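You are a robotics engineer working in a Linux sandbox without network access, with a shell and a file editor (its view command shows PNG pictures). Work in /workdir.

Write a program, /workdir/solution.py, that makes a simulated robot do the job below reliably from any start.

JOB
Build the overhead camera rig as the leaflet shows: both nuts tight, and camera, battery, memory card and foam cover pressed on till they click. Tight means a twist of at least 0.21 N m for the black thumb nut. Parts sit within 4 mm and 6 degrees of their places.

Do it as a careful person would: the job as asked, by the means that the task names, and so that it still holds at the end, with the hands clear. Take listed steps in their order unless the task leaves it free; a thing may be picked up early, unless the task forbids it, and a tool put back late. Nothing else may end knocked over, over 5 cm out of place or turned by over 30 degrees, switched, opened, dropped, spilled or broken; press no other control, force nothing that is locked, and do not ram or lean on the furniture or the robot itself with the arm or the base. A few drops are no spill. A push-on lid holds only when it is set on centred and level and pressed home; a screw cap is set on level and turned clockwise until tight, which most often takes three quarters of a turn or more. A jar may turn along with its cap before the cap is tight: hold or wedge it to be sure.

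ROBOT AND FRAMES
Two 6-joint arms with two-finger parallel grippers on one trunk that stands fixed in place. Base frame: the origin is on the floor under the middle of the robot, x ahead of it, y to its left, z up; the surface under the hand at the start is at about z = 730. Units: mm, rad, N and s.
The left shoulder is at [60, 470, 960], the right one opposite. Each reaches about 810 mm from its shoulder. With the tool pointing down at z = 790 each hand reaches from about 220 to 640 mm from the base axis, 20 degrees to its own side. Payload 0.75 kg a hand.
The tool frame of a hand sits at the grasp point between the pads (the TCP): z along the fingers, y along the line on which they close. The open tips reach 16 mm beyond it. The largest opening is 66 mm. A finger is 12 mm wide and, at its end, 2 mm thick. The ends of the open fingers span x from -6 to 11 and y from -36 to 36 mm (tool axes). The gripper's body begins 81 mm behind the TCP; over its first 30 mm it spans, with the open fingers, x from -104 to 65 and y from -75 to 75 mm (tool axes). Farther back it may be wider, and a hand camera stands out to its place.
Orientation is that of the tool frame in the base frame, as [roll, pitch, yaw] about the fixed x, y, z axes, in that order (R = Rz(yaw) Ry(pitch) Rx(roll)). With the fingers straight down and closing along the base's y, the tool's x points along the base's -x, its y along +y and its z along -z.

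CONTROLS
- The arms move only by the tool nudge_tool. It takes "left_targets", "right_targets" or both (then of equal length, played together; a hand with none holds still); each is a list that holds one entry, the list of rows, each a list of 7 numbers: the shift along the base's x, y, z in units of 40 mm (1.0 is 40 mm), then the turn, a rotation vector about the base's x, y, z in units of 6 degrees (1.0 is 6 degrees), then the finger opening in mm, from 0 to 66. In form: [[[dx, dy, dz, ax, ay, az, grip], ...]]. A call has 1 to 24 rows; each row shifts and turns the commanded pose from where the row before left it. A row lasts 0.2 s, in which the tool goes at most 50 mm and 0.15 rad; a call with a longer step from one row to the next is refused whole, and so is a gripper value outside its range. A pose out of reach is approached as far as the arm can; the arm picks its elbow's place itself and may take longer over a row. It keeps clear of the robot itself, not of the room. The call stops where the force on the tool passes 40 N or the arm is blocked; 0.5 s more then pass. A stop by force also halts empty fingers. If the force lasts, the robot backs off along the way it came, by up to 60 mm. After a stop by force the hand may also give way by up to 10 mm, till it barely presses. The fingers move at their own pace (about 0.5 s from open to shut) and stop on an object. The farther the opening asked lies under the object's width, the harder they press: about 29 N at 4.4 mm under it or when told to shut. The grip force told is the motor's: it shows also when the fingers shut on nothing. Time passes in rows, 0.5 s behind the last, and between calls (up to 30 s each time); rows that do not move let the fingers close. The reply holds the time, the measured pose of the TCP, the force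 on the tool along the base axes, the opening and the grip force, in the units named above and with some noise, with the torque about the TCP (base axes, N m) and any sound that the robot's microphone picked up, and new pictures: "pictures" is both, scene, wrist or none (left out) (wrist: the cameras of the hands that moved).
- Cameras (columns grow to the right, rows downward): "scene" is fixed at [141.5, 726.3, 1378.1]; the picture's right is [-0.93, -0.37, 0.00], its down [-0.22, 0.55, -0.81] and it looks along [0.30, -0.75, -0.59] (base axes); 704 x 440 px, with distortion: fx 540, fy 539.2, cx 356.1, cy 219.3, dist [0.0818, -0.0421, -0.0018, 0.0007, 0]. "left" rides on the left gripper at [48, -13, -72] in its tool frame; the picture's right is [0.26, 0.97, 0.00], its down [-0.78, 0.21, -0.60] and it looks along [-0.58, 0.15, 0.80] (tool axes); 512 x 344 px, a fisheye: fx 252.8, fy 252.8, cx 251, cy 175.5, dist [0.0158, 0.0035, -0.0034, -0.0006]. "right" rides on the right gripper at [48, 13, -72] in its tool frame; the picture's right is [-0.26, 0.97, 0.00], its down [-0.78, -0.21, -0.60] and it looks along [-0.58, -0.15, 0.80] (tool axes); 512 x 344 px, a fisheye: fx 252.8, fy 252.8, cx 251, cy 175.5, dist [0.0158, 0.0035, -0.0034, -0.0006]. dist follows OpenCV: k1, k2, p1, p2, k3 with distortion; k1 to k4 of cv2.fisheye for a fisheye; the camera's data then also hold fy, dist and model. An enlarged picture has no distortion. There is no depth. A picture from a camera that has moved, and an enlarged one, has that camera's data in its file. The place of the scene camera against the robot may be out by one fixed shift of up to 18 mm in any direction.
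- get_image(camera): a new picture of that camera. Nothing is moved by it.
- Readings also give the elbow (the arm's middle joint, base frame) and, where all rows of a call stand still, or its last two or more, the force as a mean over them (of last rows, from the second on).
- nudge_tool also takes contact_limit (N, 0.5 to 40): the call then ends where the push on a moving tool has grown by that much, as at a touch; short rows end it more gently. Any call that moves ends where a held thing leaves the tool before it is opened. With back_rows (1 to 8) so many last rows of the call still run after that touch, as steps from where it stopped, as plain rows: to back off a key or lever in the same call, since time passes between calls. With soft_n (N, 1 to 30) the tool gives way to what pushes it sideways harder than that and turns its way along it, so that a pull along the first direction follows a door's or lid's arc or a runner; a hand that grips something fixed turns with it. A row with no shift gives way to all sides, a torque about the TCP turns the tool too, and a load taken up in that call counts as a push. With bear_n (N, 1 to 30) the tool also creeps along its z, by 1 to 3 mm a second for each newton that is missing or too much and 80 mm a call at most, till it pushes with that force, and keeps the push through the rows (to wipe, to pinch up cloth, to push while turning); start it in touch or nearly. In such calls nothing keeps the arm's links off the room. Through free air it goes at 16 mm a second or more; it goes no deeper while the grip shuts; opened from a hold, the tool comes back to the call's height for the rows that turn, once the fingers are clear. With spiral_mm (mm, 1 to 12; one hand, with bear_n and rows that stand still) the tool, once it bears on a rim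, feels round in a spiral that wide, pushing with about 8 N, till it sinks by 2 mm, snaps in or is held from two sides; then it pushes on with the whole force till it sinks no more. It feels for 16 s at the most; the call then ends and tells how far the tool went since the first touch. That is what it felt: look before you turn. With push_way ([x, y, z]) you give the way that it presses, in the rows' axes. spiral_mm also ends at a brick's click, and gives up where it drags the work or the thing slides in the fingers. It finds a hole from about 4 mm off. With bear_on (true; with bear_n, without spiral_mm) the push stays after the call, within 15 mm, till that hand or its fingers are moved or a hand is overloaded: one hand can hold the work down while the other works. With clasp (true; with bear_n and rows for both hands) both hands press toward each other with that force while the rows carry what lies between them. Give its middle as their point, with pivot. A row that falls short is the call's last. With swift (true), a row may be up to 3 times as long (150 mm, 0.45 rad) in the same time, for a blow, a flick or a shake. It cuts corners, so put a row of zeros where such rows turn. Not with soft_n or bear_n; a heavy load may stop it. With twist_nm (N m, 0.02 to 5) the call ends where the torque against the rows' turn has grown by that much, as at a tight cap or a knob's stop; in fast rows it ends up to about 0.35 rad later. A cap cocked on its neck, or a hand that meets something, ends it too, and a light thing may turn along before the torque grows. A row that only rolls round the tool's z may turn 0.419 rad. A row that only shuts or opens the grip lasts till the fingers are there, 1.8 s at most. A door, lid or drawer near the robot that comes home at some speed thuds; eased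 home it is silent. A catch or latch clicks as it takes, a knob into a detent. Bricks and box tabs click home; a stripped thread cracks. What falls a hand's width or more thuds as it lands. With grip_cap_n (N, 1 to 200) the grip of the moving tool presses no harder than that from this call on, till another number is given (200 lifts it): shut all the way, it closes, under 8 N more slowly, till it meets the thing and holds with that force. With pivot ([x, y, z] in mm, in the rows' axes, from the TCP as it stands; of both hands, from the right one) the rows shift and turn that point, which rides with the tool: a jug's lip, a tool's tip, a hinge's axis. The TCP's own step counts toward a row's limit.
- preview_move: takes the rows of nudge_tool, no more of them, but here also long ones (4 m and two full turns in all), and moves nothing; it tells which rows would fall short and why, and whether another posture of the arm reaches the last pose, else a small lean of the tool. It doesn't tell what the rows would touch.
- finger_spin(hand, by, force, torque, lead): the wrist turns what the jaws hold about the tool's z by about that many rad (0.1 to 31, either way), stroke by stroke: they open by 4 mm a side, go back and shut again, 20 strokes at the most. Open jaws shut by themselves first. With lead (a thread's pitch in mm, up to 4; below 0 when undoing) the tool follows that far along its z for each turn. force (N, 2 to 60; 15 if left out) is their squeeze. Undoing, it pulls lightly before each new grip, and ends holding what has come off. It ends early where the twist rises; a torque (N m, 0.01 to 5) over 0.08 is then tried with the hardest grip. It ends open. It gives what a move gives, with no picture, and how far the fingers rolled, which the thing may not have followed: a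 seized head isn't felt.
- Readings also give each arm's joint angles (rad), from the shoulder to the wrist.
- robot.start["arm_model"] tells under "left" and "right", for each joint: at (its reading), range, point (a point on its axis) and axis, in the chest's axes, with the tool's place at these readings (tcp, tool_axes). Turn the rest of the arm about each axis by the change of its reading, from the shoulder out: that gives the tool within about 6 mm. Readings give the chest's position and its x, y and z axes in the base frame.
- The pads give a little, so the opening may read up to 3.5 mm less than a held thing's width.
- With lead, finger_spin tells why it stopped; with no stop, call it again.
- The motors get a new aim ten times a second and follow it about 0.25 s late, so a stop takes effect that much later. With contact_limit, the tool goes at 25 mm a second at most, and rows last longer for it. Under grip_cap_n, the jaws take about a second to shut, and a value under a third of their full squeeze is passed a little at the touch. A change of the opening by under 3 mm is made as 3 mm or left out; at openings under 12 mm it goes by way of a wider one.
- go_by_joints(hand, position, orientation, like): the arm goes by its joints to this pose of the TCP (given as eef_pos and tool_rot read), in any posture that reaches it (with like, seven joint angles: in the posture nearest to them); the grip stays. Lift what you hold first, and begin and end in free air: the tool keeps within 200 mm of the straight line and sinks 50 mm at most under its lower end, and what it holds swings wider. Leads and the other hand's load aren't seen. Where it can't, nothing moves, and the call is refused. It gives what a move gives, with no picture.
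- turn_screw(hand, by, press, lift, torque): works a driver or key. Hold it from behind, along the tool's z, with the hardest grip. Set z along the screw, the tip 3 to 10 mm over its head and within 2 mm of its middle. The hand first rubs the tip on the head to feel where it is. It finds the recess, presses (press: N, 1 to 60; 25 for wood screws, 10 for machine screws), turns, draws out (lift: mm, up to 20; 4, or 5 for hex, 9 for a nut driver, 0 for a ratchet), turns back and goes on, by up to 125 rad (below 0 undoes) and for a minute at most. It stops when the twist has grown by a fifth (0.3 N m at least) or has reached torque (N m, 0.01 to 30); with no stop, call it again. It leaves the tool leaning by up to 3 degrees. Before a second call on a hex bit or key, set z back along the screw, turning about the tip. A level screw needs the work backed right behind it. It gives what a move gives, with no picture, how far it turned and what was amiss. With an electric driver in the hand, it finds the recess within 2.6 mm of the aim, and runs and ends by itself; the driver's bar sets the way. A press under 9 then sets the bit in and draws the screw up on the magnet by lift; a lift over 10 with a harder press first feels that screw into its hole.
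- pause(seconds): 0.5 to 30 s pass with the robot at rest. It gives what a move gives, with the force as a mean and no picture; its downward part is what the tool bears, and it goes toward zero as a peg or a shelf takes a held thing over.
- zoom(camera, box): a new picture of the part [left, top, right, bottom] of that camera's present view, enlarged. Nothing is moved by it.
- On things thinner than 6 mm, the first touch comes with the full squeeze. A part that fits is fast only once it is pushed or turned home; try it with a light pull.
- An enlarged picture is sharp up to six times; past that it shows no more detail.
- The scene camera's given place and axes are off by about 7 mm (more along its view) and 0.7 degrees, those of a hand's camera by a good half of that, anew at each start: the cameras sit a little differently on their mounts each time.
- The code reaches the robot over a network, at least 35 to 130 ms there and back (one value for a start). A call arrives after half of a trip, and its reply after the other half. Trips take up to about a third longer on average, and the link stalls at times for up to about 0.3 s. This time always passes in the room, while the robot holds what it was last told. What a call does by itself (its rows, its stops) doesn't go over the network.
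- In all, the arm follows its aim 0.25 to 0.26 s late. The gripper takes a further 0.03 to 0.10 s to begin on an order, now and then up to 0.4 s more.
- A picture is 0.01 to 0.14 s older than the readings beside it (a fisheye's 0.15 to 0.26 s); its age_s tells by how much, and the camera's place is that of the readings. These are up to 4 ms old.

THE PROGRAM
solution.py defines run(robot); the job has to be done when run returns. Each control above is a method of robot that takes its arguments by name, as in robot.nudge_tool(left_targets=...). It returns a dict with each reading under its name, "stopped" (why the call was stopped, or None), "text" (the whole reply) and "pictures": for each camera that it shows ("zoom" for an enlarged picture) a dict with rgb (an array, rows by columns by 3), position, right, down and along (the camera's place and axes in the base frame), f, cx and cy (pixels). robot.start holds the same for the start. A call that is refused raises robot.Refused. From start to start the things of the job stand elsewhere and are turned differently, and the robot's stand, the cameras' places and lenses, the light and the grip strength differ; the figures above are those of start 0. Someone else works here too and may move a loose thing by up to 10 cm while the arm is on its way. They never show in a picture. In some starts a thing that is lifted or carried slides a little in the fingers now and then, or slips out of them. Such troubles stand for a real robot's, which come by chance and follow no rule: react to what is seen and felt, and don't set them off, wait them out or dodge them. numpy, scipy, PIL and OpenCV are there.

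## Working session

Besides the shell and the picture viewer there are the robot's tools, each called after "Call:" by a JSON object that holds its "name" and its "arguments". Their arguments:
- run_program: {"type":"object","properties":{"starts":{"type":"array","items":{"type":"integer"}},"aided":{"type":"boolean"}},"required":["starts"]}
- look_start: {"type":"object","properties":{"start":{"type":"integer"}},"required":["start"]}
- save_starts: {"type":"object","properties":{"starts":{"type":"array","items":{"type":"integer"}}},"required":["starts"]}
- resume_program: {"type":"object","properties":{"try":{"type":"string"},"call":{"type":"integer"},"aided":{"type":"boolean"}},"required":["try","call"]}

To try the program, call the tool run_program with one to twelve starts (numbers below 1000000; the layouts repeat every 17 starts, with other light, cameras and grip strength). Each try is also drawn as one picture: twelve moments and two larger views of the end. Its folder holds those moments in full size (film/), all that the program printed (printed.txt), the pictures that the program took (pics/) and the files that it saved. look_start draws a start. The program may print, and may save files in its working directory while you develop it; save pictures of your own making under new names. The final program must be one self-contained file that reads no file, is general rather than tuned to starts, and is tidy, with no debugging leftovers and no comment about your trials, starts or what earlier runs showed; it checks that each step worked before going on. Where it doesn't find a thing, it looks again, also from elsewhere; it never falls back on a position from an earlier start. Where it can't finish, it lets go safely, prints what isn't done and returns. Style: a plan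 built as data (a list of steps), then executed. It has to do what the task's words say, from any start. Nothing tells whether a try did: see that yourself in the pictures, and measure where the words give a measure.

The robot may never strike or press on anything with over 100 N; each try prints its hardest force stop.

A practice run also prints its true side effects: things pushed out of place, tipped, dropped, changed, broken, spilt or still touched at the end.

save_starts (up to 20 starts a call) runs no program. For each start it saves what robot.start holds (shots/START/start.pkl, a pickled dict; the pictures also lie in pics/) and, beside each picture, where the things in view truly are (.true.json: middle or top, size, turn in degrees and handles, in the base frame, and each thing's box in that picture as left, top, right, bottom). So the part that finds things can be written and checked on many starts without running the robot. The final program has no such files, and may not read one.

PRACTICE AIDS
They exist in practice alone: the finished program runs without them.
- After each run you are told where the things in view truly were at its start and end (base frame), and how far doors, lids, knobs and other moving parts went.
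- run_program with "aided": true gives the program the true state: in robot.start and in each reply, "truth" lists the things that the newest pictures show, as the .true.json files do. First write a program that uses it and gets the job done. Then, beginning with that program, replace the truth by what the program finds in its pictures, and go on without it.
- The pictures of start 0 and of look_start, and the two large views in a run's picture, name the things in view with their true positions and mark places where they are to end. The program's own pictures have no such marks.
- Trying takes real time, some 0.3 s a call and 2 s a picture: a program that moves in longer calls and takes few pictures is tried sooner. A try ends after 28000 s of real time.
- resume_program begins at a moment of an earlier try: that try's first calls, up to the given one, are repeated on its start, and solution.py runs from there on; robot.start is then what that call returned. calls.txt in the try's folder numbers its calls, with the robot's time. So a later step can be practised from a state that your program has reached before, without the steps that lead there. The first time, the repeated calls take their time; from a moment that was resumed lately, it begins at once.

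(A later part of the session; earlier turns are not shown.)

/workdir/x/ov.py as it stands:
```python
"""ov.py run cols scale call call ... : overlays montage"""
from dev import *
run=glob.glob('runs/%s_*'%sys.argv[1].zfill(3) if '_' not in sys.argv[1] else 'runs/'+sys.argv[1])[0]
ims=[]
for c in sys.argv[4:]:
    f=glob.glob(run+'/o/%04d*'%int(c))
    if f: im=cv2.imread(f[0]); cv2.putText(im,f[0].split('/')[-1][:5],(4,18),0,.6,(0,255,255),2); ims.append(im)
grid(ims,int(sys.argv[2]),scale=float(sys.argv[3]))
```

```bash
cd /workdir && sed -n '/STEP 20/,$p' runs/046_start113/log.txt | grep -v 'look\|glide\|watch\|drive\| go ' | cut -c1-150 | head -60; grep -n 'insert\|pressed\|slid \|PRINT\|lay_aside\|pick' runs/046_start113/log.txt | tail -42 | cut -c1-120
```

```text
1429.4 #955 STEP 20 foam cover cpu 89
1429.4 #955   pick foam cover at [ 381.  -451.4  746. ]: right tilt 53 at [ 0.  0. 18.] w33 cost 1.3
1440.0 #962     shut 22.1 (w 33) force 12.5
1441.3 #964     hold r open 22.1 0.71 0.77 0.77 moved [ 0.  -7.5 -0. ] [ 0.2  3.3 -1.4]
1441.3 #964   insert right tilt 45 at [ 0.2  2.8 16.4] w33 cost 0.2
1458.5 #971     hold r open 22.1 0.81 0.82 0.60 0.61 moved [-0.   4.1  0. ] [-0.1 -1.   1.3]
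1461.7 #979    slide from 31.1 error [0.49 0.2 ]
1461.7 #979    lowest -3.0
1462.9 #980     lead1 z 1046.1 err [ 0.2 -0.1  2.   0.4 -0.1  0. ] F [0.3 0.3 1.9] M [-0.04  0.03 -0.07]
1463.7 #981     lead1 z 1042.6 err [ 1.2 -0.6  5.3  0.3 -0.6 -0. ] F [0.8 1.3 4.1] M [-0.03  0.05 -0.02]
1465.8 #982     lead8 z 1047.9 err [-0.3 -0.5 -0.1  0.3  0.1 -0.1] F [-1.3 -2.8  0.2] M [ 0.08 -0.03  0.07]
1468.0 #983     lead8 z 1047.9 err [-0.5 -0.3 -0.1  0.3  0.  -0.1] F [-1.4 -2.4  0.4] M [ 0.07 -0.04  0.05]
1470.2 #984     lead8 z 1047.9 err [-0.1 -0.6 -0.   0.2  0.4 -0.2] F [-2.4 -2.4  0.6] M [ 0.06 -0.05  0.05]
1470.2 #984    slid False to 29.4 error [0.61 0.43]
1471.0 #987     hold r open 22.1 0.76 0.78 0.65 0.67 moved [-0.1 -1.4  0.1] [-0.2 -0.2 -0.9]
1474.2 #995    slide from 32.8 error [0.89 0.35]
1474.2 #995    lowest -3.0
1475.4 #996     lead1 z 1047.6 err [ 0.5  0.3  0.5  0.   0.2 -0.2] F [ 0.4 -0.7  1.7] M [-0.04  0.06 -0.06]
1476.2 #997     lead1 z 1044.1 err [ 1.4  0.3  3.8  0.1 -0.2 -0.1] F [0.5 0.8 5.2] M [-0.02  0.06 -0.09]
1477.0 #998     lead1 z 1040.6 err [ 2.3  0.7  7.4  0.2 -0.6 -0.2] F [1.7 0.7 7.1] M [-0.08  0.09 -0.05]
1479.1 #999     lead8 z 1048.0 err [ 0.6  0.   0.   0.2  0.3 -0.1] F [-2.2 -2.6  3. ] M [ 0.02 -0.08  0.07]
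1481.3 #1000     lead8 z 1048.0 err [ 0.6  0.2  0.   0.1  0.1 -0.2] F [-1.5 -3.1  2.8] M [ 0.06 -0.01  0.05]
1483.5 #1001     lead8 z 1048.0 err [ 1.   0.7  0.1  0.2  0.2 -0.2] F [-2.1 -1.9  1.9] M [ 0.06 -0.04  0.06]
1483.5 #1001    slid False to 29.7 error [1.29 0.28]
1484.3 #1004     hold r open 22.1 0.79 0.79 0.70 0.71 moved [-0.1 -0.5  0.1] [-0.2 -0.1  0.3]
1487.2 #1012    slide from 30.3 error [0.65 0.66]
1487.2 #1012    lowest -3.0
1488.5 #1013     lead1 z 1045.1 err [ 0.1 -0.2  3.6  0.2 -0.1  0.2] F [1.6 2.6 2. ] M [-0.07  0.05 -0.07]
1489.3 #1014     lead1 z 1041.6 err [ 0.8  0.4  7.1  0.2 -0.9  0.2] F [0.6 1.7 6.4] M [-0.04  0.05 -0.08]
1491.5 #1015     lead8 z 1048.6 err [-0.  -0.   0.1  0.2 -0.   0.1] F [-1.6 -2.4  2.8] M [ 0.02 -0.08  0.08]
1493.6 #1016     lead8 z 1048.6 err [ 0.  -1.4  0.4 -0.   0.2  0.1] F [-1.8 -2.5  1.6] M [ 0.05 -0.01  0.04]
1495.8 #1017     lead8 z 1048.6 err [-0.4 -1.1  0.4 -0.1  0.3  0. ] F [-1.7 -2.   2.3] M [-0.02 -0.03  0.05]
1495.8 #1017    slid False to 30.7 error [1.22 0.28]
1496.6 #1020     hold r open 22.1 0.77 0.79 0.64 0.64 moved [-0.  -3.5  0. ] [-0.2 -0.4  0.2]
1501.0 #1029    slide from 30.4 error [0.73 0.06]
1501.0 #1029    lowest -3.0
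1502.1 #1030     lead1 z 1045.0 err [ 0.3  0.5  3.7  0.  -0.7  0.3] F [2.5 1.  4.7] M [-0.05  0.   -0.02]
1502.9 #1031     lead1 z 1041.5 err [ 1.5  0.3  6.5  0.1 -1.2  0.4] F [0.5 1.4 8.3] M [-0.05  0.04 -0.06]
1505.1 #1032     lead8 z 1048.0 err [1.  0.4 0.5 0.3 0.1 0.1] F [-1.7 -1.5  3.3] M [ 0.05 -0.05  0.07]
1507.3 #1033     lead8 z 1048.0 err [0.8 0.2 0.5 0.2 0.1 0.2] F [-2.8 -2.6  3.8] M [ 0.04 -0.05  0.06]
1509.5 #1034     lead8 z 1048.0 err [ 0.5  0.2  0.5  0.3  0.1 -0.2] F [-1.3 -1.6  3.5] M [ 0.04 -0.03  0.07]
1509.5 #1034    slid False to 30.3 error [0.61 0.33]
1510.2 #1037     hold r open 22.1 0.79 0.79 0.65 0.66 moved [-0.2  1.1  0.2] [-0.1 -0.2  0.2]
1513.1 #1045    slide from 32.2 error [0.77 0.26]
1513.1 #1045    lowest -3.0
1514.5 #1046     lead1 z 1046.9 err [ 0.9 -0.9  0.4 -0.1 -0.5  0. ] F [1.  1.  5.3] M [-0.03  0.03 -0.05]
1515.2 #1047     lead1 z 1043.4 err [ 0.9 -0.4  4.  -0.1 -0.5  0.2] F [-0.4 -1.1  5.2] M [-0.03  0.01 -0.01]
1516.0 #1048     lead1 z 1039.9 err [ 1.5  0.1  7.5  0.1 -0.9  0.1] F [0.3 0.8 7.2] M [-0.04  0.04 -0.07]
1518.2 #1049     lead8 z 1047.3 err [ 0.9 -0.5  0.3  0.1  0.1  0.1] F [-1.9 -3.3  3.4] M [ 0.06 -0.06  0.04]
1520.4 #1050     lead8 z 1047.3 err [ 0.4 -0.5  0.3  0.2  0.   0.2] F [-1.8 -2.7  3.1] M [ 0.05 -0.08  0.05]
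1522.6 #1051     lead8 z 1047.3 err [ 0.5 -0.3  0.2  0.2 -0.1  0. ] F [-1.7 -2.   3.1] M [ 0.04 -0.06  0.07]
1522.6 #1051    slid False to 29.3 error [0.62 0.2 ]
1523.4 #1053     hold r open 22.1 0.76 0.75 moved [-0.1 -1.4  0.1] [ 0.1  1.2 -0.5]
1523.4 #1053   insert right tilt 49 at [ 0.4  3.7 16.9] w33 cost 0.2
1526.1 #1057     hold r open 22.1 0.76 0.75 0.72 0.72 moved [-0.1  0.6  0.2] [-0.3 -1.7  0.8]
1528.8 #1065    slide from 29.3 error [0.77 0.36]
1528.8 #1065    lowest -3.0
1530.0 #1066     lead1 z 1044.0 err [-0.   0.4  3.5  0.1 -0.1 -0.1] F [3.5 3.3 2. ] M [-0.05  0.09 -0.11]
1530.8 #1067     lead1 z 1040.5 err [ 1.   0.5  7.   0.3 -0.8 -0. ] F [-0.3  0.8  6.4] M [-0.07  0.04 -0.07]
1532.9 #1068     lead8 z 1047.5 err [-0.7 -0.1  0.5  0.3  0.   0.2] F [-1.9 -2.6  1.4] M [ 0.02 -0.1   0.06]
1008:1351.4 #878    pressed True to 2.0 error [1.49 1.19]
1012:1354.4 #882   pick battery at [ 642.9 -348.6  749.9]: right tilt 68 at [ 0.  0. 41.] w18 cost 1.0
1024:1369.6 #894   insert right tilt 68 at [-0.8 -0.  38.5] w18 cost 0.5
1047:1385.2 #913    slid True to 15.3 error [1.09 0.16]
1052:1390.3 #917    pressed True to -0.1 error [1.23 0.64]
1056:1393.1 #921   pick microphone at [ 640.6 -247.5  746.1]: right tilt 38 at [ 0.  0. 60.] w18 cost 0.3
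1065:1404.9 #929   insert right tilt 38 at [ 0.9  1.6 60.6] w18 cost 0.1
1090:1426.1 #950    slid True to 0.7 error [1.62 0.83]
1095:1429.4 #955   pick foam cover at [ 381.  -451.4  746. ]: right tilt 53 at [ 0.  0. 18.] w33 cost 1.3
1105:1441.3 #964   insert right tilt 45 at [ 0.2  2.8 16.4] w33 cost 0.2
1129:1470.2 #984    slid False to 29.4 error [0.61 0.43]
1151:1483.5 #1001    slid False to 29.7 error [1.29 0.28]
1172:1495.8 #1017    slid False to 30.7 error [1.22 0.28]
1194:1509.5 #1034    slid False to 30.3 error [0.61 0.33]
1216:1522.6 #1051    slid False to 29.3 error [0.62 0.2 ]
1218:1523.4 #1052 PRINT trouble: the foam cover does not go in
1220:1523.4 #1053   insert right tilt 49 at [ 0.4  3.7 16.9] w33 cost 0.2
1242:1537.3 #1070    slid False to 29.7 error [0.68 0.24]
1263:1549.4 #1086    slid False to 30.1 error [0.71 0.1 ]
1284:1561.4 #1102    slid False to 30.3 error [1.31 0.1 ]
1306:1574.3 #1119    slid False to 29.8 error [0.04 0.27]
1327:1586.3 #1135    slid False to 29.8 error [0.81 0.37]
1329:1587.1 #1136 PRINT trouble: the foam cover does not go in
1331:1587.1 #1137   insert right tilt 53 at [ 0.3  3.3 16.7] w33 cost 0.2
1354:1608.6 #1155    slid False to 29.3 error [1.41 0.22]
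1375:1620.6 #1171    slid False to 30.7 error [0.73 0.04]
1396:1632.8 #1187    slid False to 29.2 error [1.31 0.11]
1417:1645.3 #1203    slid False to 30.5 error [1.59 0.33]
1439:1658.5 #1220    slid False to 30.7 error [2.01 0.23]
1441:1659.3 #1221 PRINT trouble: the foam cover does not go in
1443:1659.3 #1222   insert right tilt 67 at [ 0.4  2.5 16.7] w33 cost 0.2
1466:1676.5 #1240    slid False to 30.5 error [1.31 0.39]
1487:1688.6 #1256    slid False to 30.6 error [1.55 0.35]
1509:1701.5 #1273    slid False to 31.0 error [1.65 0.28]
1530:1713.7 #1289    slid False to 30.2 error [1.98 0.2 ]
1552:1726.5 #1306    slid False to 30.6 error [0.86 0.39]
1554:1727.3 #1307 PRINT trouble: the foam cover does not go in
1556:1727.3 #1308   lay_aside foam cover
1564:1739.3 #1315   pick foam cover at [ 403.5 -276.2  758.1]: right tilt -90 at [ 4.   0.  17.1] w33 cost 2.1
1574:1748.5 #1324   insert right tilt -91 at [-1.1 -0.8 17.1] w33 cost 0.3
1601:1780.3 #1349    slid True to 16.3 error [0.61 0.16]
1605:1784.2 #1352    pressed True to 0.1 error [1.57 1.02]
```

```bash
cd /workdir && sed -n '/STEP 12/,/STEP 13/p' runs/046_start112/log.txt | grep -v 'look\|glide\|drive\| go ' | cut -c1-150 | awk '/borne 0.44/&&!s{s=NR} s&&NR<s+16{print} {a[NR]=$0} END{print a[s-1]}'; echo; sed -n '/STEP 14/,/STEP 15/p' runs/046_start123/log.txt | grep -v 'look\|glide\|drive\| go ' | cut -c1-150 | awk '/borne 0.45/&&!s{s=NR} s&&NR<s+19{print} {a[NR]=$0} END{print a[s-1]}'; echo;  sed -n '/STEP 14/,/STEP 15/p' runs/046_start117/log.txt | grep -v 'look\|glide\|drive\| go ' | cut -c1-150 | tail -12
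```

```text
 978.5 #677    twist  h 0.0 72..-48/-48 borne 0.44 grip 28.3 31.4
 982.2 #679     lead9 z 971.0 err [-0.3 -2.  -2.1  0.3  0.4 -0. ] F [ 0.2  1.  -1. ] M [-0.04 -0.05 -0.03]
 985.0 #680     lead11 z 969.5 err [ 1.3  0.7 -0.4 -0.3  0.3  1.5] F [-5.7  3.4 -0.2] M [ 0.05 -0.15  0.26]
 985.0 #680    twist TEST h 0.0 15..-15/-15 borne 0.27 grip 28.1 33.1
 987.8 #682     lead5 z 971.0 err [ 1.2 -0.5 -2.8  0.2  0.1 -0.2] F [-1.4  0.5 -1.3] M [-0.08 -0.04 -0.03]
 990.6 #683     lead11 z 969.5 err [ 0.6  1.4 -0.9  0.1  0.2  1.4] F [-1.3  0.   0.2] M [-0.01  0.07  0.21]
 990.6 #683    twist TEST h 0.0 15..-15/-15 borne 0.21 grip 28.1 32.9
 993.5 #685     lead5 z 971.0 err [ 0.7  0.9 -3.   0.2  0.3 -0.2] F [-1.1  1.2  0.2] M [-0.05 -0.06  0.02]
 996.3 #686     lead11 z 969.5 err [ 0.5  1.5 -1.3  0.1  0.3  1.4] F [-4.4  3.1  0.1] M [ 0.02 -0.13  0.23]
 996.3 #686    twist TEST h 0.0 15..-15/-15 borne 0.24 grip 28.3 33.1
 999.2 #688     lead5 z 971.0 err [ 0.1 -1.  -3.   0.1  0.3 -0.1] F [ 3.1 -3.7  2.4] M [-0.03  0.15 -0.01]
1002.2 #689     lead11 z 969.5 err [ 0.5  1.7 -1.1  0.2  0.3  1.4] F [-2.7  2.7 -0.3] M [0.05 0.07 0.17]
1002.2 #689    twist TEST h 0.0 15..-15/-15 borne 0.18 grip 28.3 32.5
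1005.1 #691     lead5 z 971.0 err [ 0.  -1.3 -3.1  0.2  0.3 -0.2] F [-1.3  1.3 -1.7] M [-0.06 -0.06  0.  ]
1005.1 #692    watch h -15.8 error [0.33 0.29]
1008.1 #693     lead11 z 969.5 err [-0.2  2.4 -1.3  0.2  0.5  1.3] F [-4.8  3.3  0.9] M [ 0.01 -0.11  0.15]
 978.5 #677     lead19 z 969.5 err [ 0.7  0.3  2.9 -0.   0.3  2.3] F [-4.   1.7 -0.4] M [-0.06 -0.24  0.44]

1311.8 #826    twist  h 0.0 84..-90/-90 borne 0.45 grip 28.8 33.6
1316.4 #828     lead15 z 971.6 err [-0.6 -0.4  0.4  0.2  0.1 -0.2] F [-4.6 -1.8 -1.2] M [ 0.01 -0.11 -0.01]
1319.2 #829     lead11 z 970.1 err [ 0.5  1.2  1.9  0.1 -0.3  1.6] F [-0.9 -1.8  1.4] M [0.1  0.13 0.18]
1319.2 #829    twist TEST h 0.0 15..-15/-15 borne 0.18 grip 28.3 33.2
1322.0 #831     lead5 z 971.6 err [-0.4 -0.1  0.1  0.1 -0.1 -0.1] F [-1.1 -0.8 -1.2] M [-0.03 -0.03  0.04]
1324.7 #832     lead11 z 970.1 err [ 0.   0.9  1.1  0.2 -0.2  1.4] F [-0.2  0.   0.8] M [0.09 0.16 0.24]
1324.7 #832    twist TEST h 0.0 15..-15/-15 borne 0.24 grip 28.3 32.7
1327.5 #834     lead5 z 971.6 err [-0.8  1.2  0.4 -0.   0.2  0. ] F [-4.1 -2.7 -1.7] M [ 0.04 -0.09  0.03]
1327.5 #835    watch h -15.7 error [0.2  0.16]
1330.5 #836     lead11 z 970.2 err [ 0.2  1.   1.4  0.1 -0.3  1.1] F [-0.8  0.1  3. ] M [0.   0.09 0.12]
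1330.5 #836    twist TEST h 0.1 15..-15/-15 borne 0.12 grip 28.4 32.5
1333.9 #837     lead14 z 971.7 err [ 2.3  0.4  1.9  0.  -0.5  0. ] F [-0.9 -1.1  0. ] M [0.04 0.01 0.  ]
1342.5 #839     lead25 z 970.2 err [-2.5  3.1  0.4 -0.1  0.1  3.7] F [-4.1 -3.9 -0.2] M [ 0.13 -0.13  0.51]
1342.5 #839    twist  h 0.0 84..-90/-90 borne 0.53 grip 28.4 31.6
1347.2 #841     lead15 z 971.7 err [-1.4 -0.3  0.   0.1  0.1 -0. ] F [-4.3 -2.5 -1.9] M [ 0.02 -0.11 -0.01]
1350.0 #842     lead11 z 970.2 err [-1.1  0.4  0.7 -0.2 -0.2  1.8] F [-3.1 -2.   0.4] M [0.02 0.07 0.21]
1350.0 #842    twist TEST h 0.0 15..-15/-15 borne 0.21 grip 28.5 33.1
1352.6 #844     lead5 z 971.7 err [-1.3  0.3 -0.1  0.2  0.1  0.1] F [-3.7 -2.6 -1.9] M [ 0.01 -0.11  0.01]
1355.4 #845     lead11 z 970.2 err [-0.4  0.9  1.3 -0.1 -0.2  1.6] F [-3.1 -2.5  1.2] M [0.05 0.05 0.22]
1311.8 #826     lead25 z 970.1 err [-1.1  1.8  2.5 -0.  -0.1  3.4] F [-4.4 -3.1  1.6] M [ 0.01 -0.01  0.44]

1190.7 #749    watch h -14.4 error [0.07 0.04]
1198.1 #751   REPLY stopped in row 2 (right hand): the torque grew by the amount asked; the commanded pose is now the measured one []
1199.0 #752    twist  h 0.3 90..-87/-90 borne 0.16 grip 28.6 32.1
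1203.6 #754     lead14 z 971.4 err [ 0.1  0.8  0.5 -0.  -0.   0. ] F [-4.1 -3.2 -1.6] M [ 0.   -0.08  0.01]
1206.4 #755     lead11 z 969.8 err [-0.3  1.4  1.8 -0.4 -0.5  3.7] F [-2.8 -3.3  0.5] M [ 0.07 -0.03  0.53]
1206.4 #755    twist TEST h 0.2 15..-15/-15 borne 0.53 grip 28.6 32.8
1209.2 #757     lead5 z 971.3 err [ 0.1  0.7  0.6  0.1 -0.1  0.1] F [-4.  -1.8 -1.1] M [-0.01 -0.09 -0.03]
1212.1 #758     lead11 z 969.7 err [-0.2  1.2  1.9 -0.2 -0.5  3.9] F [-2.1 -1.6  0.3] M [0.   0.02 0.58]
1212.1 #758    twist TEST h 0.1 15..-15/-15 borne 0.58 grip 28.6 32.6
1214.9 #760     lead5 z 971.2 err [-0.6  0.2  0.2 -0.  -0.2  0.1] F [-3.6 -2.1 -1. ] M [ 0.   -0.08  0.02]
1214.9 #761    watch h -16.2 error [0.37 0.26]
1217.5 #763 STEP 15 lens cpu 82
```

```bash
cd /workdir && ./py x/ov.py 046_start113 4 0.75 958 960 964 971 976 977 1317 1324 1340 1341 && sed -n '/STEP 20/,/insert/p' runs/046_start113/log.txt | cut -c1-150; grep -h 'judge foam' runs/046_start113/log.txt | cut -c1-150; grep -h 'pick foam' runs/04[46]*/log.txt | cut -c1-130
```

```text
1429.4 #955 STEP 20 foam cover cpu 89
1429.4 #955   pick foam cover at [ 381.  -451.4  746. ]: right tilt 53 at [ 0.  0. 18.] w33 cost 1.3
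1434.7 #956     drive r 15 err [-2.5 -1.3 -3.3]
1434.7 #957     look r foam cover 0.73 (0.8,0.1)
1435.8 #958     glide r err [ 0.3 -1.4 -0.3 -0.1 -0.2 -0.1] F [ 0.5  0.8 -1. ]
1435.8 #959     look r foam cover 0.72 (0.5,0.1)
1437.6 #960     glide r err [-3.3 -0.6 -1.5 -0.3  0.2  0. ] F [-0.9  1.4  3.8]
1438.4 #961     glide r err [-0.4  0.  -0.8  0.1  0.2  0.2] F [-1.3 -0.3 -3.4]
1440.0 #962     shut 22.1 (w 33) force 12.5
1441.3 #963     glide r err [ 0.1  0.  -0.   0.1 -0.1  0.1] F [ 1.   0.4 -2.2]
1441.3 #964     hold r open 22.1 0.71 0.77 0.77 moved [ 0.  -7.5 -0. ] [ 0.2  3.3 -1.4]
1441.3 #964   insert right tilt 45 at [ 0.2  2.8 16.4] w33 cost 0.2
  48.8 #34     judge foam cover wide 0.73/0.67 0.72/0.73 0.68/0.72 [ 379. -436.  747.]
  48.8 #35     judge foam cover close 0.76/0.75 0.73/0.63 0.71/0.66 [ 379. -434.  746.]
1739.3 #1314     judge foam cover wide 0.70/0.73 0.62/0.56 0.61/0.63 [ 392. -288.  758.]
1739.3 #1315     judge foam cover close 0.80/0.79 0.53/0.57 0.50/0.62 [ 389. -285.  758.]
1669.8 #1125   pick foam cover at [ 319.4 -423.6  741.8]: right tilt -45 at [ 0.  0. 18.] w33 cost 0.4
1605.5 #978   pick foam cover at [ 294.2 -347.3  741.4]: right tilt -45 at [ 0.  0. 18.] w33 cost 0.5
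1308.8 #833   pick foam cover at [ 366.9 -446.5  741.7]: right tilt -45 at [ 0.  0. 18.] w33 cost 0.4
1382.3 #859   pick foam cover at [ 309.5 -313.6  741.9]: right tilt -37 at [ 0.  0. 18.] w33 cost 0.6
1517.1 #1006   pick foam cover at [ 381.  -371.6  741.4]: right tilt -45 at [ 0.  0. 18.] w33 cost 0.5
1715.6 #1117   pick foam cover at [ 383.  -303.7  741.8]: right tilt -45 at [ 0.  0. 18.] w33 cost 0.5
1429.4 #955   pick foam cover at [ 381.  -451.4  746. ]: right tilt 53 at [ 0.  0. 18.] w33 cost 1.3
1739.3 #1315   pick foam cover at [ 403.5 -276.2  758.1]: right tilt -90 at [ 4.   0.  17.1] w33 cost 2.1
1438.0 #1000   pick foam cover at [ 374.2 -309.   741.4]: right tilt -45 at [ 0.  0. 18.] w33 cost 0.5
1434.3 #949   pick foam cover at [ 318.9 -421.7  741.8]: right tilt -45 at [ 0.  0. 18.] w33 cost 0.5
1405.0 #965   pick foam cover at [ 333.4 -342.7  741.4]: right tilt -45 at [ 0.  0. 18.] w33 cost 0.5
1610.1 #1075   pick foam cover at [ 625.5 -372.4  741.4]: right tilt -37 at [ 0.  0. 18.] w33 cost 0.7
1364.0 #915   pick foam cover at [ 364.  -449.2  742. ]: right tilt -45 at [ 0.  0. 18.] w33 cost 0.4
1665.8 #1090   pick foam cover at [ 367.2 -383.8  741.1]: right tilt -45 at [ 0.  0. 18.] w33 cost 0.5
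```

View /workdir/v/m1.png

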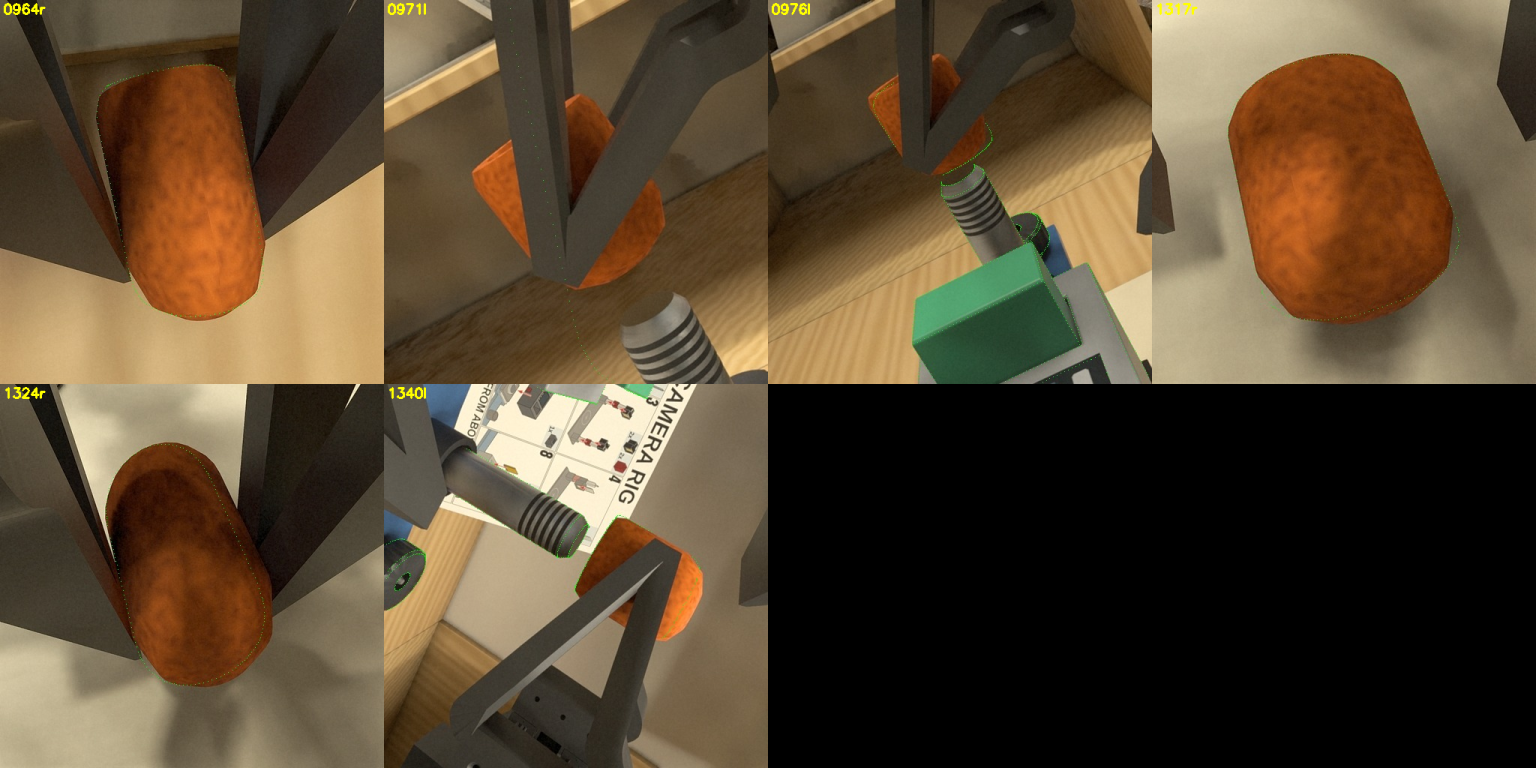

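```bash
cd /workdir && wc -l src/* && cat src/d_parts.py src/e_belief.py
```

```text
    87 src/a_geom.py
   138 src/b_mesh.py
   238 src/c_pic.py
   157 src/d_parts.py
   122 src/e_belief.py
   255 src/f_hand.py
   103 src/g_cell.py
    94 src/h_look.py
   161 src/i_route.py
   212 src/j_find.py
   193 src/k_plan.py
   227 src/m_skill.py
   317 src/n_fit.py
    25 src/y_steps.py
    30 src/z_run.py
  2359 total


# ---------------------------------------------------------------- the kit
# Each part has its origin in the middle of its underside and stands as it does in the finished rig.

TILTS = np.arange(-180, 180, 7.5)
TOWARD_TIP = np.array([0.23, 0, 1])
# Where the fingers meet a part, the heading along which they close, its width there, how poor a grip that is,
# and how far the TCP stays behind that point.
Grip = namedtuple('Grip', 'point across width cost behind', defaults=(0.0, 0.0))


class Kind:
    """A part's outline, the blocks that bound it, its colour, how it may be gripped, how many turns about its upright
    axis leave it alike, the turns by which it may have tumbled, other poses in which it looks much the same,
    where it has a red tab, its weight in N, the height of the props that it lies on, and how far it gives in a grip."""

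    def __init__(self, shape, blocks, colour, grips=(), turns=1, tumbles=(), twins=(), tab=None, weight=0.2, props=0, give=0):
        self.shape, self.blocks, self.colour = shape, np.array(blocks), colour
        self.twins, self.tab, self.weight, self.give = twins, tab, weight, give
        self.size = shape.high - shape.low
        self.rests = [shift(*-carry(T, shape.centre)[:2], props - carry(T, shape.corners)[:, 2].min()) @ T
                      for T in (SAME, *tumbles)]
        self.alike = turn('z', np.arange(turns) * 360 / turns)
        self.round = turns > 4
        self.rock = np.minimum(60 / np.roll(np.maximum(self.size, np.roll(self.size, 1)), 1), 1.5)
        self.stands = self.size[2] < 2.6 * self.size[:2].min()
        grasps = [(shift(*grip.point) @ turn('z', grip.across - 90 + flip) @ turn('y', -tilt) @ DOWN
                   @ shift(*-grip.behind * TOWARD_TIP), grip.width, grip.cost)
                  for grip in grips for flip in ((0, 180) if turns == 1 else (0,)) for tilt in TILTS]
        self.grasps, self.widths, self.costs = (np.array([g[i] for g in grasps]) for i in range(3))

    def standoff(self, grasps, width):
        """For each grasp, how far back the fingertips are clear of the part even if the hand is off to one side."""
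        tips = np.array([span(-5, 10, -width / 2, width / 2, 0, 16)])
        near = [clearance(spread_blocks(grasps @ shift(z=-back), tips), self.blocks) < 6 for back in (36, 46, 56)]
        return 36 + 10 * np.sum(near, 0)


def mark(sx, sy, z, x=0.0, y=0.0):
    """The outline of a flat rectangle on a level face."""
    return stack((sx, sy, z + 0.02), (sx - 0.02, sy - 0.02, z + 0.02), x=x, y=y)


def ring(r, z, y=0.0, n=32):
    """The outline of a flat circle on a level face."""
    return lathe((r, z + 0.02), (r - 0.01, z + 0.02), y=y, n=n)


SIDES = (1, -1)
ON_FACE, ON_BACK, ON_SIDE, ON_FLANK, ON_HEAD = turn('y', 90), turn('y', -90), turn('x', 90), turn('x', -90), turn('x', 180)
POST_Y, POST_LENGTH = 150, 190

BOARD = Kind(Shape(box(380, 780, -12, 0), spacing=5),
             [block(380, 780, -12, 0), block(8, 100, 0, 14, -95)] + [block(56, 16, 0, 14, -95, s * 124) for s in SIDES], 'cream')

FOOT = Kind(
    Shape(box(122.7, 343.2, 0, 10),
          *[stack((36, 36, 10), (36, 36, 55), (21, 21, 55), (21, 21, 10), y=s * POST_Y) for s in SIDES],
          lathe((45.75, 10.01), (42.75, 10.01), n=48), mark(30, 3, 10), mark(3, 30, 10), spacing=1.5),
    [block(124, 344, 0, 10)] + [block(36, 36, 10, 55, y=s * POST_Y) for s in SIDES], 'dark',
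    [Grip((0, POST_Y, 42), across, 36) for across in (0, 90, 180, 270)], turns=2)

POST = Kind(
    Shape(stack((0, 0, 0), (16, 16, 0), (20, 20, 3), (20, 20, 187), (16, 16, 190), (0, 0, 190)),
          lathe((3.8, 190), (3.8, 205), (1.05, 214), (0, 214), n=16)),
    [block(20, 20, 0, 190), block(8, 8, 190, 214)], 'pale',
    [Grip((0, 0, z), 90, 20, abs(z - 120) / 100) for z in (60, 90, 120, 145, 170)] + [Grip((0, 0, 110), 90, 20, 1.5, 9)],
    turns=4, tumbles=[ON_SIDE], weight=1.3)

SLEEVE = Kind(
    Shape(stack((30, 30, 0), (30, 30, 36), (21.4, 21.4, 36), (21.4, 21.4, 0), (30, 30, 0))),
    [block(30, 30, 0, 36)], 'red',
    [Grip((0, 0, z), 90, 30, cost) for z, cost in ((20, 0), (25, 0.2))] + [Grip((0, 0, 20), 90, 30, 1.5, 5)],
    turns=4, tumbles=[ON_SIDE])

PANEL = Kind(
    Shape(stack((30, 30, 0), (30, 30, 50), (21.35, 21.35, 50), (21.35, 21.35, 0), (30, 30, 0)),
          box(22.85, 58, 0, 50, x=26.4), *[box(8.9, 3.75, 0, 50, x=42.3, y=s * 27.1) for s in SIDES],
          *[box(4.05, 4, 3, 50, x=44.7, y=s * 23.25) for s in SIDES], box(8.9, 50.5, 0, 3, x=42.3), rough=0.3),
    [block(30, 30, 0, 50), block(23, 58, 0, 50, x=26.4)] + [block(9, 7.5, 0, 50, x=42.3, y=s * 25.2) for s in SIDES], 'dark',
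    [Grip((26, 0, z), 90, 58, 0.6) for z in (30, 38)] + [Grip((-3, 0, z), 90, 30, 0.3) for z in (30, 38)],
    tumbles=[ON_FACE, ON_BACK, ON_SIDE, ON_FLANK], weight=1.1)

DIFFUSER = Kind(
    Shape(stack((0, 0, 0), (1.2, 40, 0), (4, 48, 4), (4, 48, 60), (1.2, 40, 64), (0, 0, 64))),
    [block(4, 48, 0, 64)], 'pale',
    [Grip((0, y, z), 0, 4, abs(y) / 30) for y in (-14, 0, 14) for z in (30, 45, 58)], turns=2, tumbles=[ON_FACE])

MIC_Y = -95
BRIDGE = Kind(
    Shape(box(71.8, 79.1, 0, 7.9), ring(23.6, 7.9), *[box(35.75, 128.4, 0, 7.9, y=s * 103.8) for s in SIDES],
          *[box(53.7, 4, 7.9, 11.5, x=7.65, y=s * 31.5) for s in SIDES], box(5, 59, 7.9, 11.5, x=32),
          lathe((13.5, 7.9), (13.5, 26), (10.4, 26), (10.4, 7.9), y=MIC_Y),
          *[ring(4.95, 7.9, s * POST_Y, 16) for s in SIDES]),
    [span(-36, -24, -39.5, 39.5, 0, 8), span(24, 36, -39.5, 39.5, 0, 11), block(20, 20, 8, 26, y=MIC_Y)]
    + [block(*size, y=s * y) for size, y in (((36, 129, 0, 8), 103.5), ((48, 17, 0, 8), 31), ((48, 4, 8, 11), 31.5)) for s in SIDES],
    'blue', [Grip((-29.3, -2, 4), 0, 13.5, cost, behind) for behind, cost in ((4, 0), (8, 0.3), (11, 0.8))],
    weight=3.2, props=14)

NUT = Kind(
    Shape(lathe((4.3, 0), (8.2, 0), (8.2, 4.9), (13.3, 4.9), (14.7, 5.6), (14.7, 15), (13.55, 16), (4.3, 16), (4.3, 0)), rough=0.4),
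    [block(15, 15, 0, 5), block(27, 27, 5, 16)], 'dark',
    [Grip((0, 0, 10.5), 90, 29, cost, behind) for behind, cost in ((2, 0), (5, 0.1), (8, 0.3), (10.5, 0.8))]
    + [Grip((0, 0, 7.5), 90, 29, 2, 11)],
    turns=24, tumbles=[ON_HEAD, ON_SIDE], twins=[shift(z=16) @ ON_HEAD])

LENS = Kind(
    Shape(box(55.1, 55.1, 46.4, 54.2), lathe((0, 0), (18.2, 0), (20.1, 3.7), (20.1, 46.4)), box(12, 15.5, 46.3, 54.2, x=-33.6),
          lathe((16.85, 54.2), (16.85, 59.7), (15.15, 62), (0, 62)), ring(11.95, 62), rough=0.35),
    [block(37, 37, 0, 46), block(56, 56, 46, 54), block(31, 31, 54, 62), block(12, 16, 46, 54, x=-34)], 'dark',
    [Grip((0, 0, 50.3), 90, 55, cost, behind) for behind, cost in ((12, 0), (15, 0.3))]
    + [Grip((0, s * 17, 50.3), 0, 55, 1.2, 13) for s in SIDES]
    + [Grip((0, 0, 24), across, 40, 1) for across in range(0, 180, 30)],
    tumbles=[ON_FACE, ON_SIDE, ON_FLANK, ON_HEAD], twins=turn('z', (90, 180, 270)), tab=(-34.5, 0, 51), weight=2.2)

CARD_Y, BATTERY_Y = 36, -28.2
CAMERA = Kind(
    Shape(box(55.7, 96, 0, 42), mark(31.8, 5.5, 42, y=CARD_Y), mark(37.85, 19.75, 42, y=BATTERY_Y),
          mark(44.4, 40.3, 42, y=7.2), lathe((17.99, -0.02), (18, -0.02))),
    [block(56, 96, 0, 42)], 'grey',
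    [Grip((0, y, z), 0, 56, abs(y) / 30 + (z - 22) / 30, 10) for y in (-16, 0, 16) for z in (22, 30)],
    tumbles=[ON_FACE, ON_BACK, ON_HEAD], twins=[turn('z', 180), *shift(z=42) @ ON_HEAD @ turn('z', (0, 180))], weight=2.5)

CARD = Kind(
    Shape(box(29.9, 3.8, 0, 38)), [block(30, 4, 0, 38)], 'yellow',
    [Grip((0, 0, z), 90, 4, cost) for z, cost in ((30, 0), (34, 0.2), (38, 0.5))], turns=2, tumbles=[ON_SIDE])

BATTERY = Kind(
    Shape(box(35.9, 17.9, 0, 42)), [block(36, 18, 0, 42)], 'green',
    [Grip((0, 0, z), 90, 18, cost) for z, cost in ((32, 0), (37, 0.2), (41, 0.5))]
    + [Grip((0, 0, 30), across, width, 2, 10) for across, width in ((0, 36), (90, 18))], turns=2, tumbles=[ON_FACE, ON_SIDE])

MIC = Kind(
    Shape(lathe((0, 0), (7, 0), (9, 3), (9, 72.5), (7, 76), (0, 76))), [block(17, 17, 0, 76)], 'pale',
    [Grip((0, 0, z), 90, 18) for z in (48, 60)] + [Grip((0, 0, 48), 90, 18, 1.5, 10)], turns=24, tumbles=[ON_SIDE])

QUARTER = [(np.sin(a), np.cos(a)) for a in np.radians(np.arange(0, 91, 18))]
FOAM = Kind(
    Shape(lathe((0, 0), *[(15.5 + s, 3.8 - 3.8 * c) for s, c in QUARTER],
                *[(10.9 + 5.6 * c, 28.5 + 6.2 * s) for s, c in QUARTER], (0, 34.7)), rough=0.4),
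    [block(30, 30, 0, 35)], 'orange',
    [Grip((0, 0, z), 90, 33, cost) for z, cost in ((18, 0), (21, 0.4))] + [Grip((0, 0, 18), 90, 33, 1.5, 4)],
    turns=24, tumbles=[ON_SIDE, ON_HEAD], twins=[shift(z=34.7) @ ON_HEAD], give=5)

POST_RACK = Kind(Shape(box(60, 132, 0, 28)), [block(60, 132, 0, 28)], 'brown', turns=2)
DIFFUSER_RACK = Kind(Shape(box(66, 84, 0, 24.5)), [block(66, 84, 0, 24.5)], 'brown', turns=2)
TRAY = Kind(Shape(box(56, 144, 0, 18)), [block(56, 144, 0, 18)], 'brown')

# The kit's racks, where they usually stand on the board, and what they hold.
RACKS = [('post rack', POST_RACK, shift(125, 290), [('post', POST, shift(0, s * 40, 5)) for s in SIDES]),
         ('diffuser rack', DIFFUSER_RACK, shift(-100, 325),
          [('diffuser', DIFFUSER, shift(0, s * 25, 4) @ turn('z', 90)) for s in SIDES]),
         ('tray', TRAY, shift(125, -290), [('microphone', MIC, shift(0, 50, 4)), ('memory card', CARD, shift(0, 0, 6)),
                                           ('battery', BATTERY, shift(0, -50, 8))])]
LOOSE = [('bridge', BRIDGE), ('foot', FOOT), ('camera', CAMERA), ('light panel', PANEL), ('light panel', PANEL),
         ('lens', LENS), ('sleeve', SLEEVE), ('sleeve', SLEEVE), ('foam cover', FOAM), ('nut', NUT), ('nut', NUT)]


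# ---------------------------------------------------------------- what is believed: one Kalman filter

class Belief:
    """The joint covariance of all frames; each frame keeps its own estimate."""

    def __init__(self):
        self.frames, self.P = [], np.zeros((0, 0))

    def add(self, frame, size):
        self.frames.append(frame)
        self.P = np.pad(self.P, (0, size))
        return slice(len(self.P) - size, len(self.P))

    def forget(self, slot):
        self.P[slot], self.P[:, slot] = 0, 0

    def jacobian(self, frame, point):
        """How a point that rides on the frame shifts and turns with each estimated number."""
        J = np.zeros((6, len(self.P)))
        while frame is not None:
            J[:, frame.slot] = frame.effect(point)
            frame = frame.parent
        return J

    def relative(self, thing, viewer, point=None):
        """The same for the thing as seen from the viewer, in the viewer's axes."""
        point = thing.T[:3, 3] if point is None else point
        J = self.jacobian(thing, point) - self.jacobian(viewer, point)
        return (viewer.T[:3, :3].T @ J.reshape(2, 3, -1)).reshape(6, -1)

    def spread(self, thing, viewer, point=None):
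        H = self.relative(thing, viewer, point)
        return H @ self.P @ H.T + np.diag([1e-4] * 3 + [1e-8] * 3)

    def update(self, thing, viewer, seen, information, pull, blur):
        """Take in that the thing's pose was seen so; blur is the covariance of what the fit cannot know."""
        H = self.relative(thing, viewer)
        surprise = gap(inv(viewer.T) @ thing.T, seen)
        PH = self.P @ H.T
        gain = PH @ np.linalg.inv(np.eye(6) + information @ (H @ PH + blur))
        step = gain @ (information @ surprise + pull)
        self.P -= gain @ information @ PH.T
        self.P = (self.P + self.P.T) / 2
        for frame in self.frames:
            frame.correct(step[frame.slot])


class Frame:
    """A frame whose pose in its parent is estimated."""

    def __init__(self, belief, parent=None, local=SAME):
        self.belief, self.parent, self.local = belief, parent, local
        self.slot = belief.add(self, 6)

    @property
    def T(self):
        return self.local if self.parent is None else self.parent.T @ self.local

    def effect(self, point):
        T = self.T
        J = np.zeros((6, 6))
        J[:3, :3] = J[3:, 3:] = T[:3, :3]
        J[:3, 3:] = np.cross(T[:3, :3].T, point - T[:3, 3]).T
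        return J

    def correct(self, step):
        self.local = self.local @ moved(SAME, step)

    def doubt(self, mm, degrees, axes=None, about=None):
        """The frame may have moved by so much along and about the given axes (its own if left out)."""
        T = self.T
        axes = T if axes is None else axes
        own = pose(R=T[:3, :3].T @ axes[:3, :3])
        about = None if about is None else carry(inv(T), about)
        self.belief.P[self.slot, self.slot] += spread_of(own, np.array(mm), np.array(degrees), about)

    def put(self, parent, T, mm, degrees, axes=None, about=None):
        """The frame now rides on the parent and lies at T, give or take so much."""
        self.parent, self.local = parent, T if parent is None else inv(parent.T) @ T
        self.belief.forget(self.slot)
        self.doubt(mm, degrees, axes, about)

    def rides_on(self, frame):
        return self is frame or (isinstance(self.parent, Frame) and self.parent.rides_on(frame)) or self.parent is frame


class Thing(Frame):
    """A part or a rack. known tells whether it has been found, built whether it is in its place in the rig,
    and lift how far it has to rise to come free."""

    lift = 40.0

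    def __init__(self, belief, name, kind):
        super().__init__(belief)
        self.name, self.kind, self.shape = name, kind, kind.shape
        self.known = self.built = False
        self.sightings = 0

    def put(self, parent, *place, **where):
        super().put(parent, *place, **where)
        if not isinstance(parent, Hand):
            self.shape = self.kind.shape

    def doubt(self, *how, **where):
        super().doubt(*how, **where)
        if self.kind.round:
            self.belief.forget(self.slot.stop - 1)

    @property
    def support(self):
        """The rack or the foot that the thing stands in, or else the thing itself."""
        return self.parent.support if isinstance(self.parent, Thing) and self.parent.kind is not BOARD else self

    @property
    def blocks(self):
        return carry(self.T, self.kind.blocks)

    @property
    def centre(self):
        return carry(self.T, self.kind.shape.centre)
```

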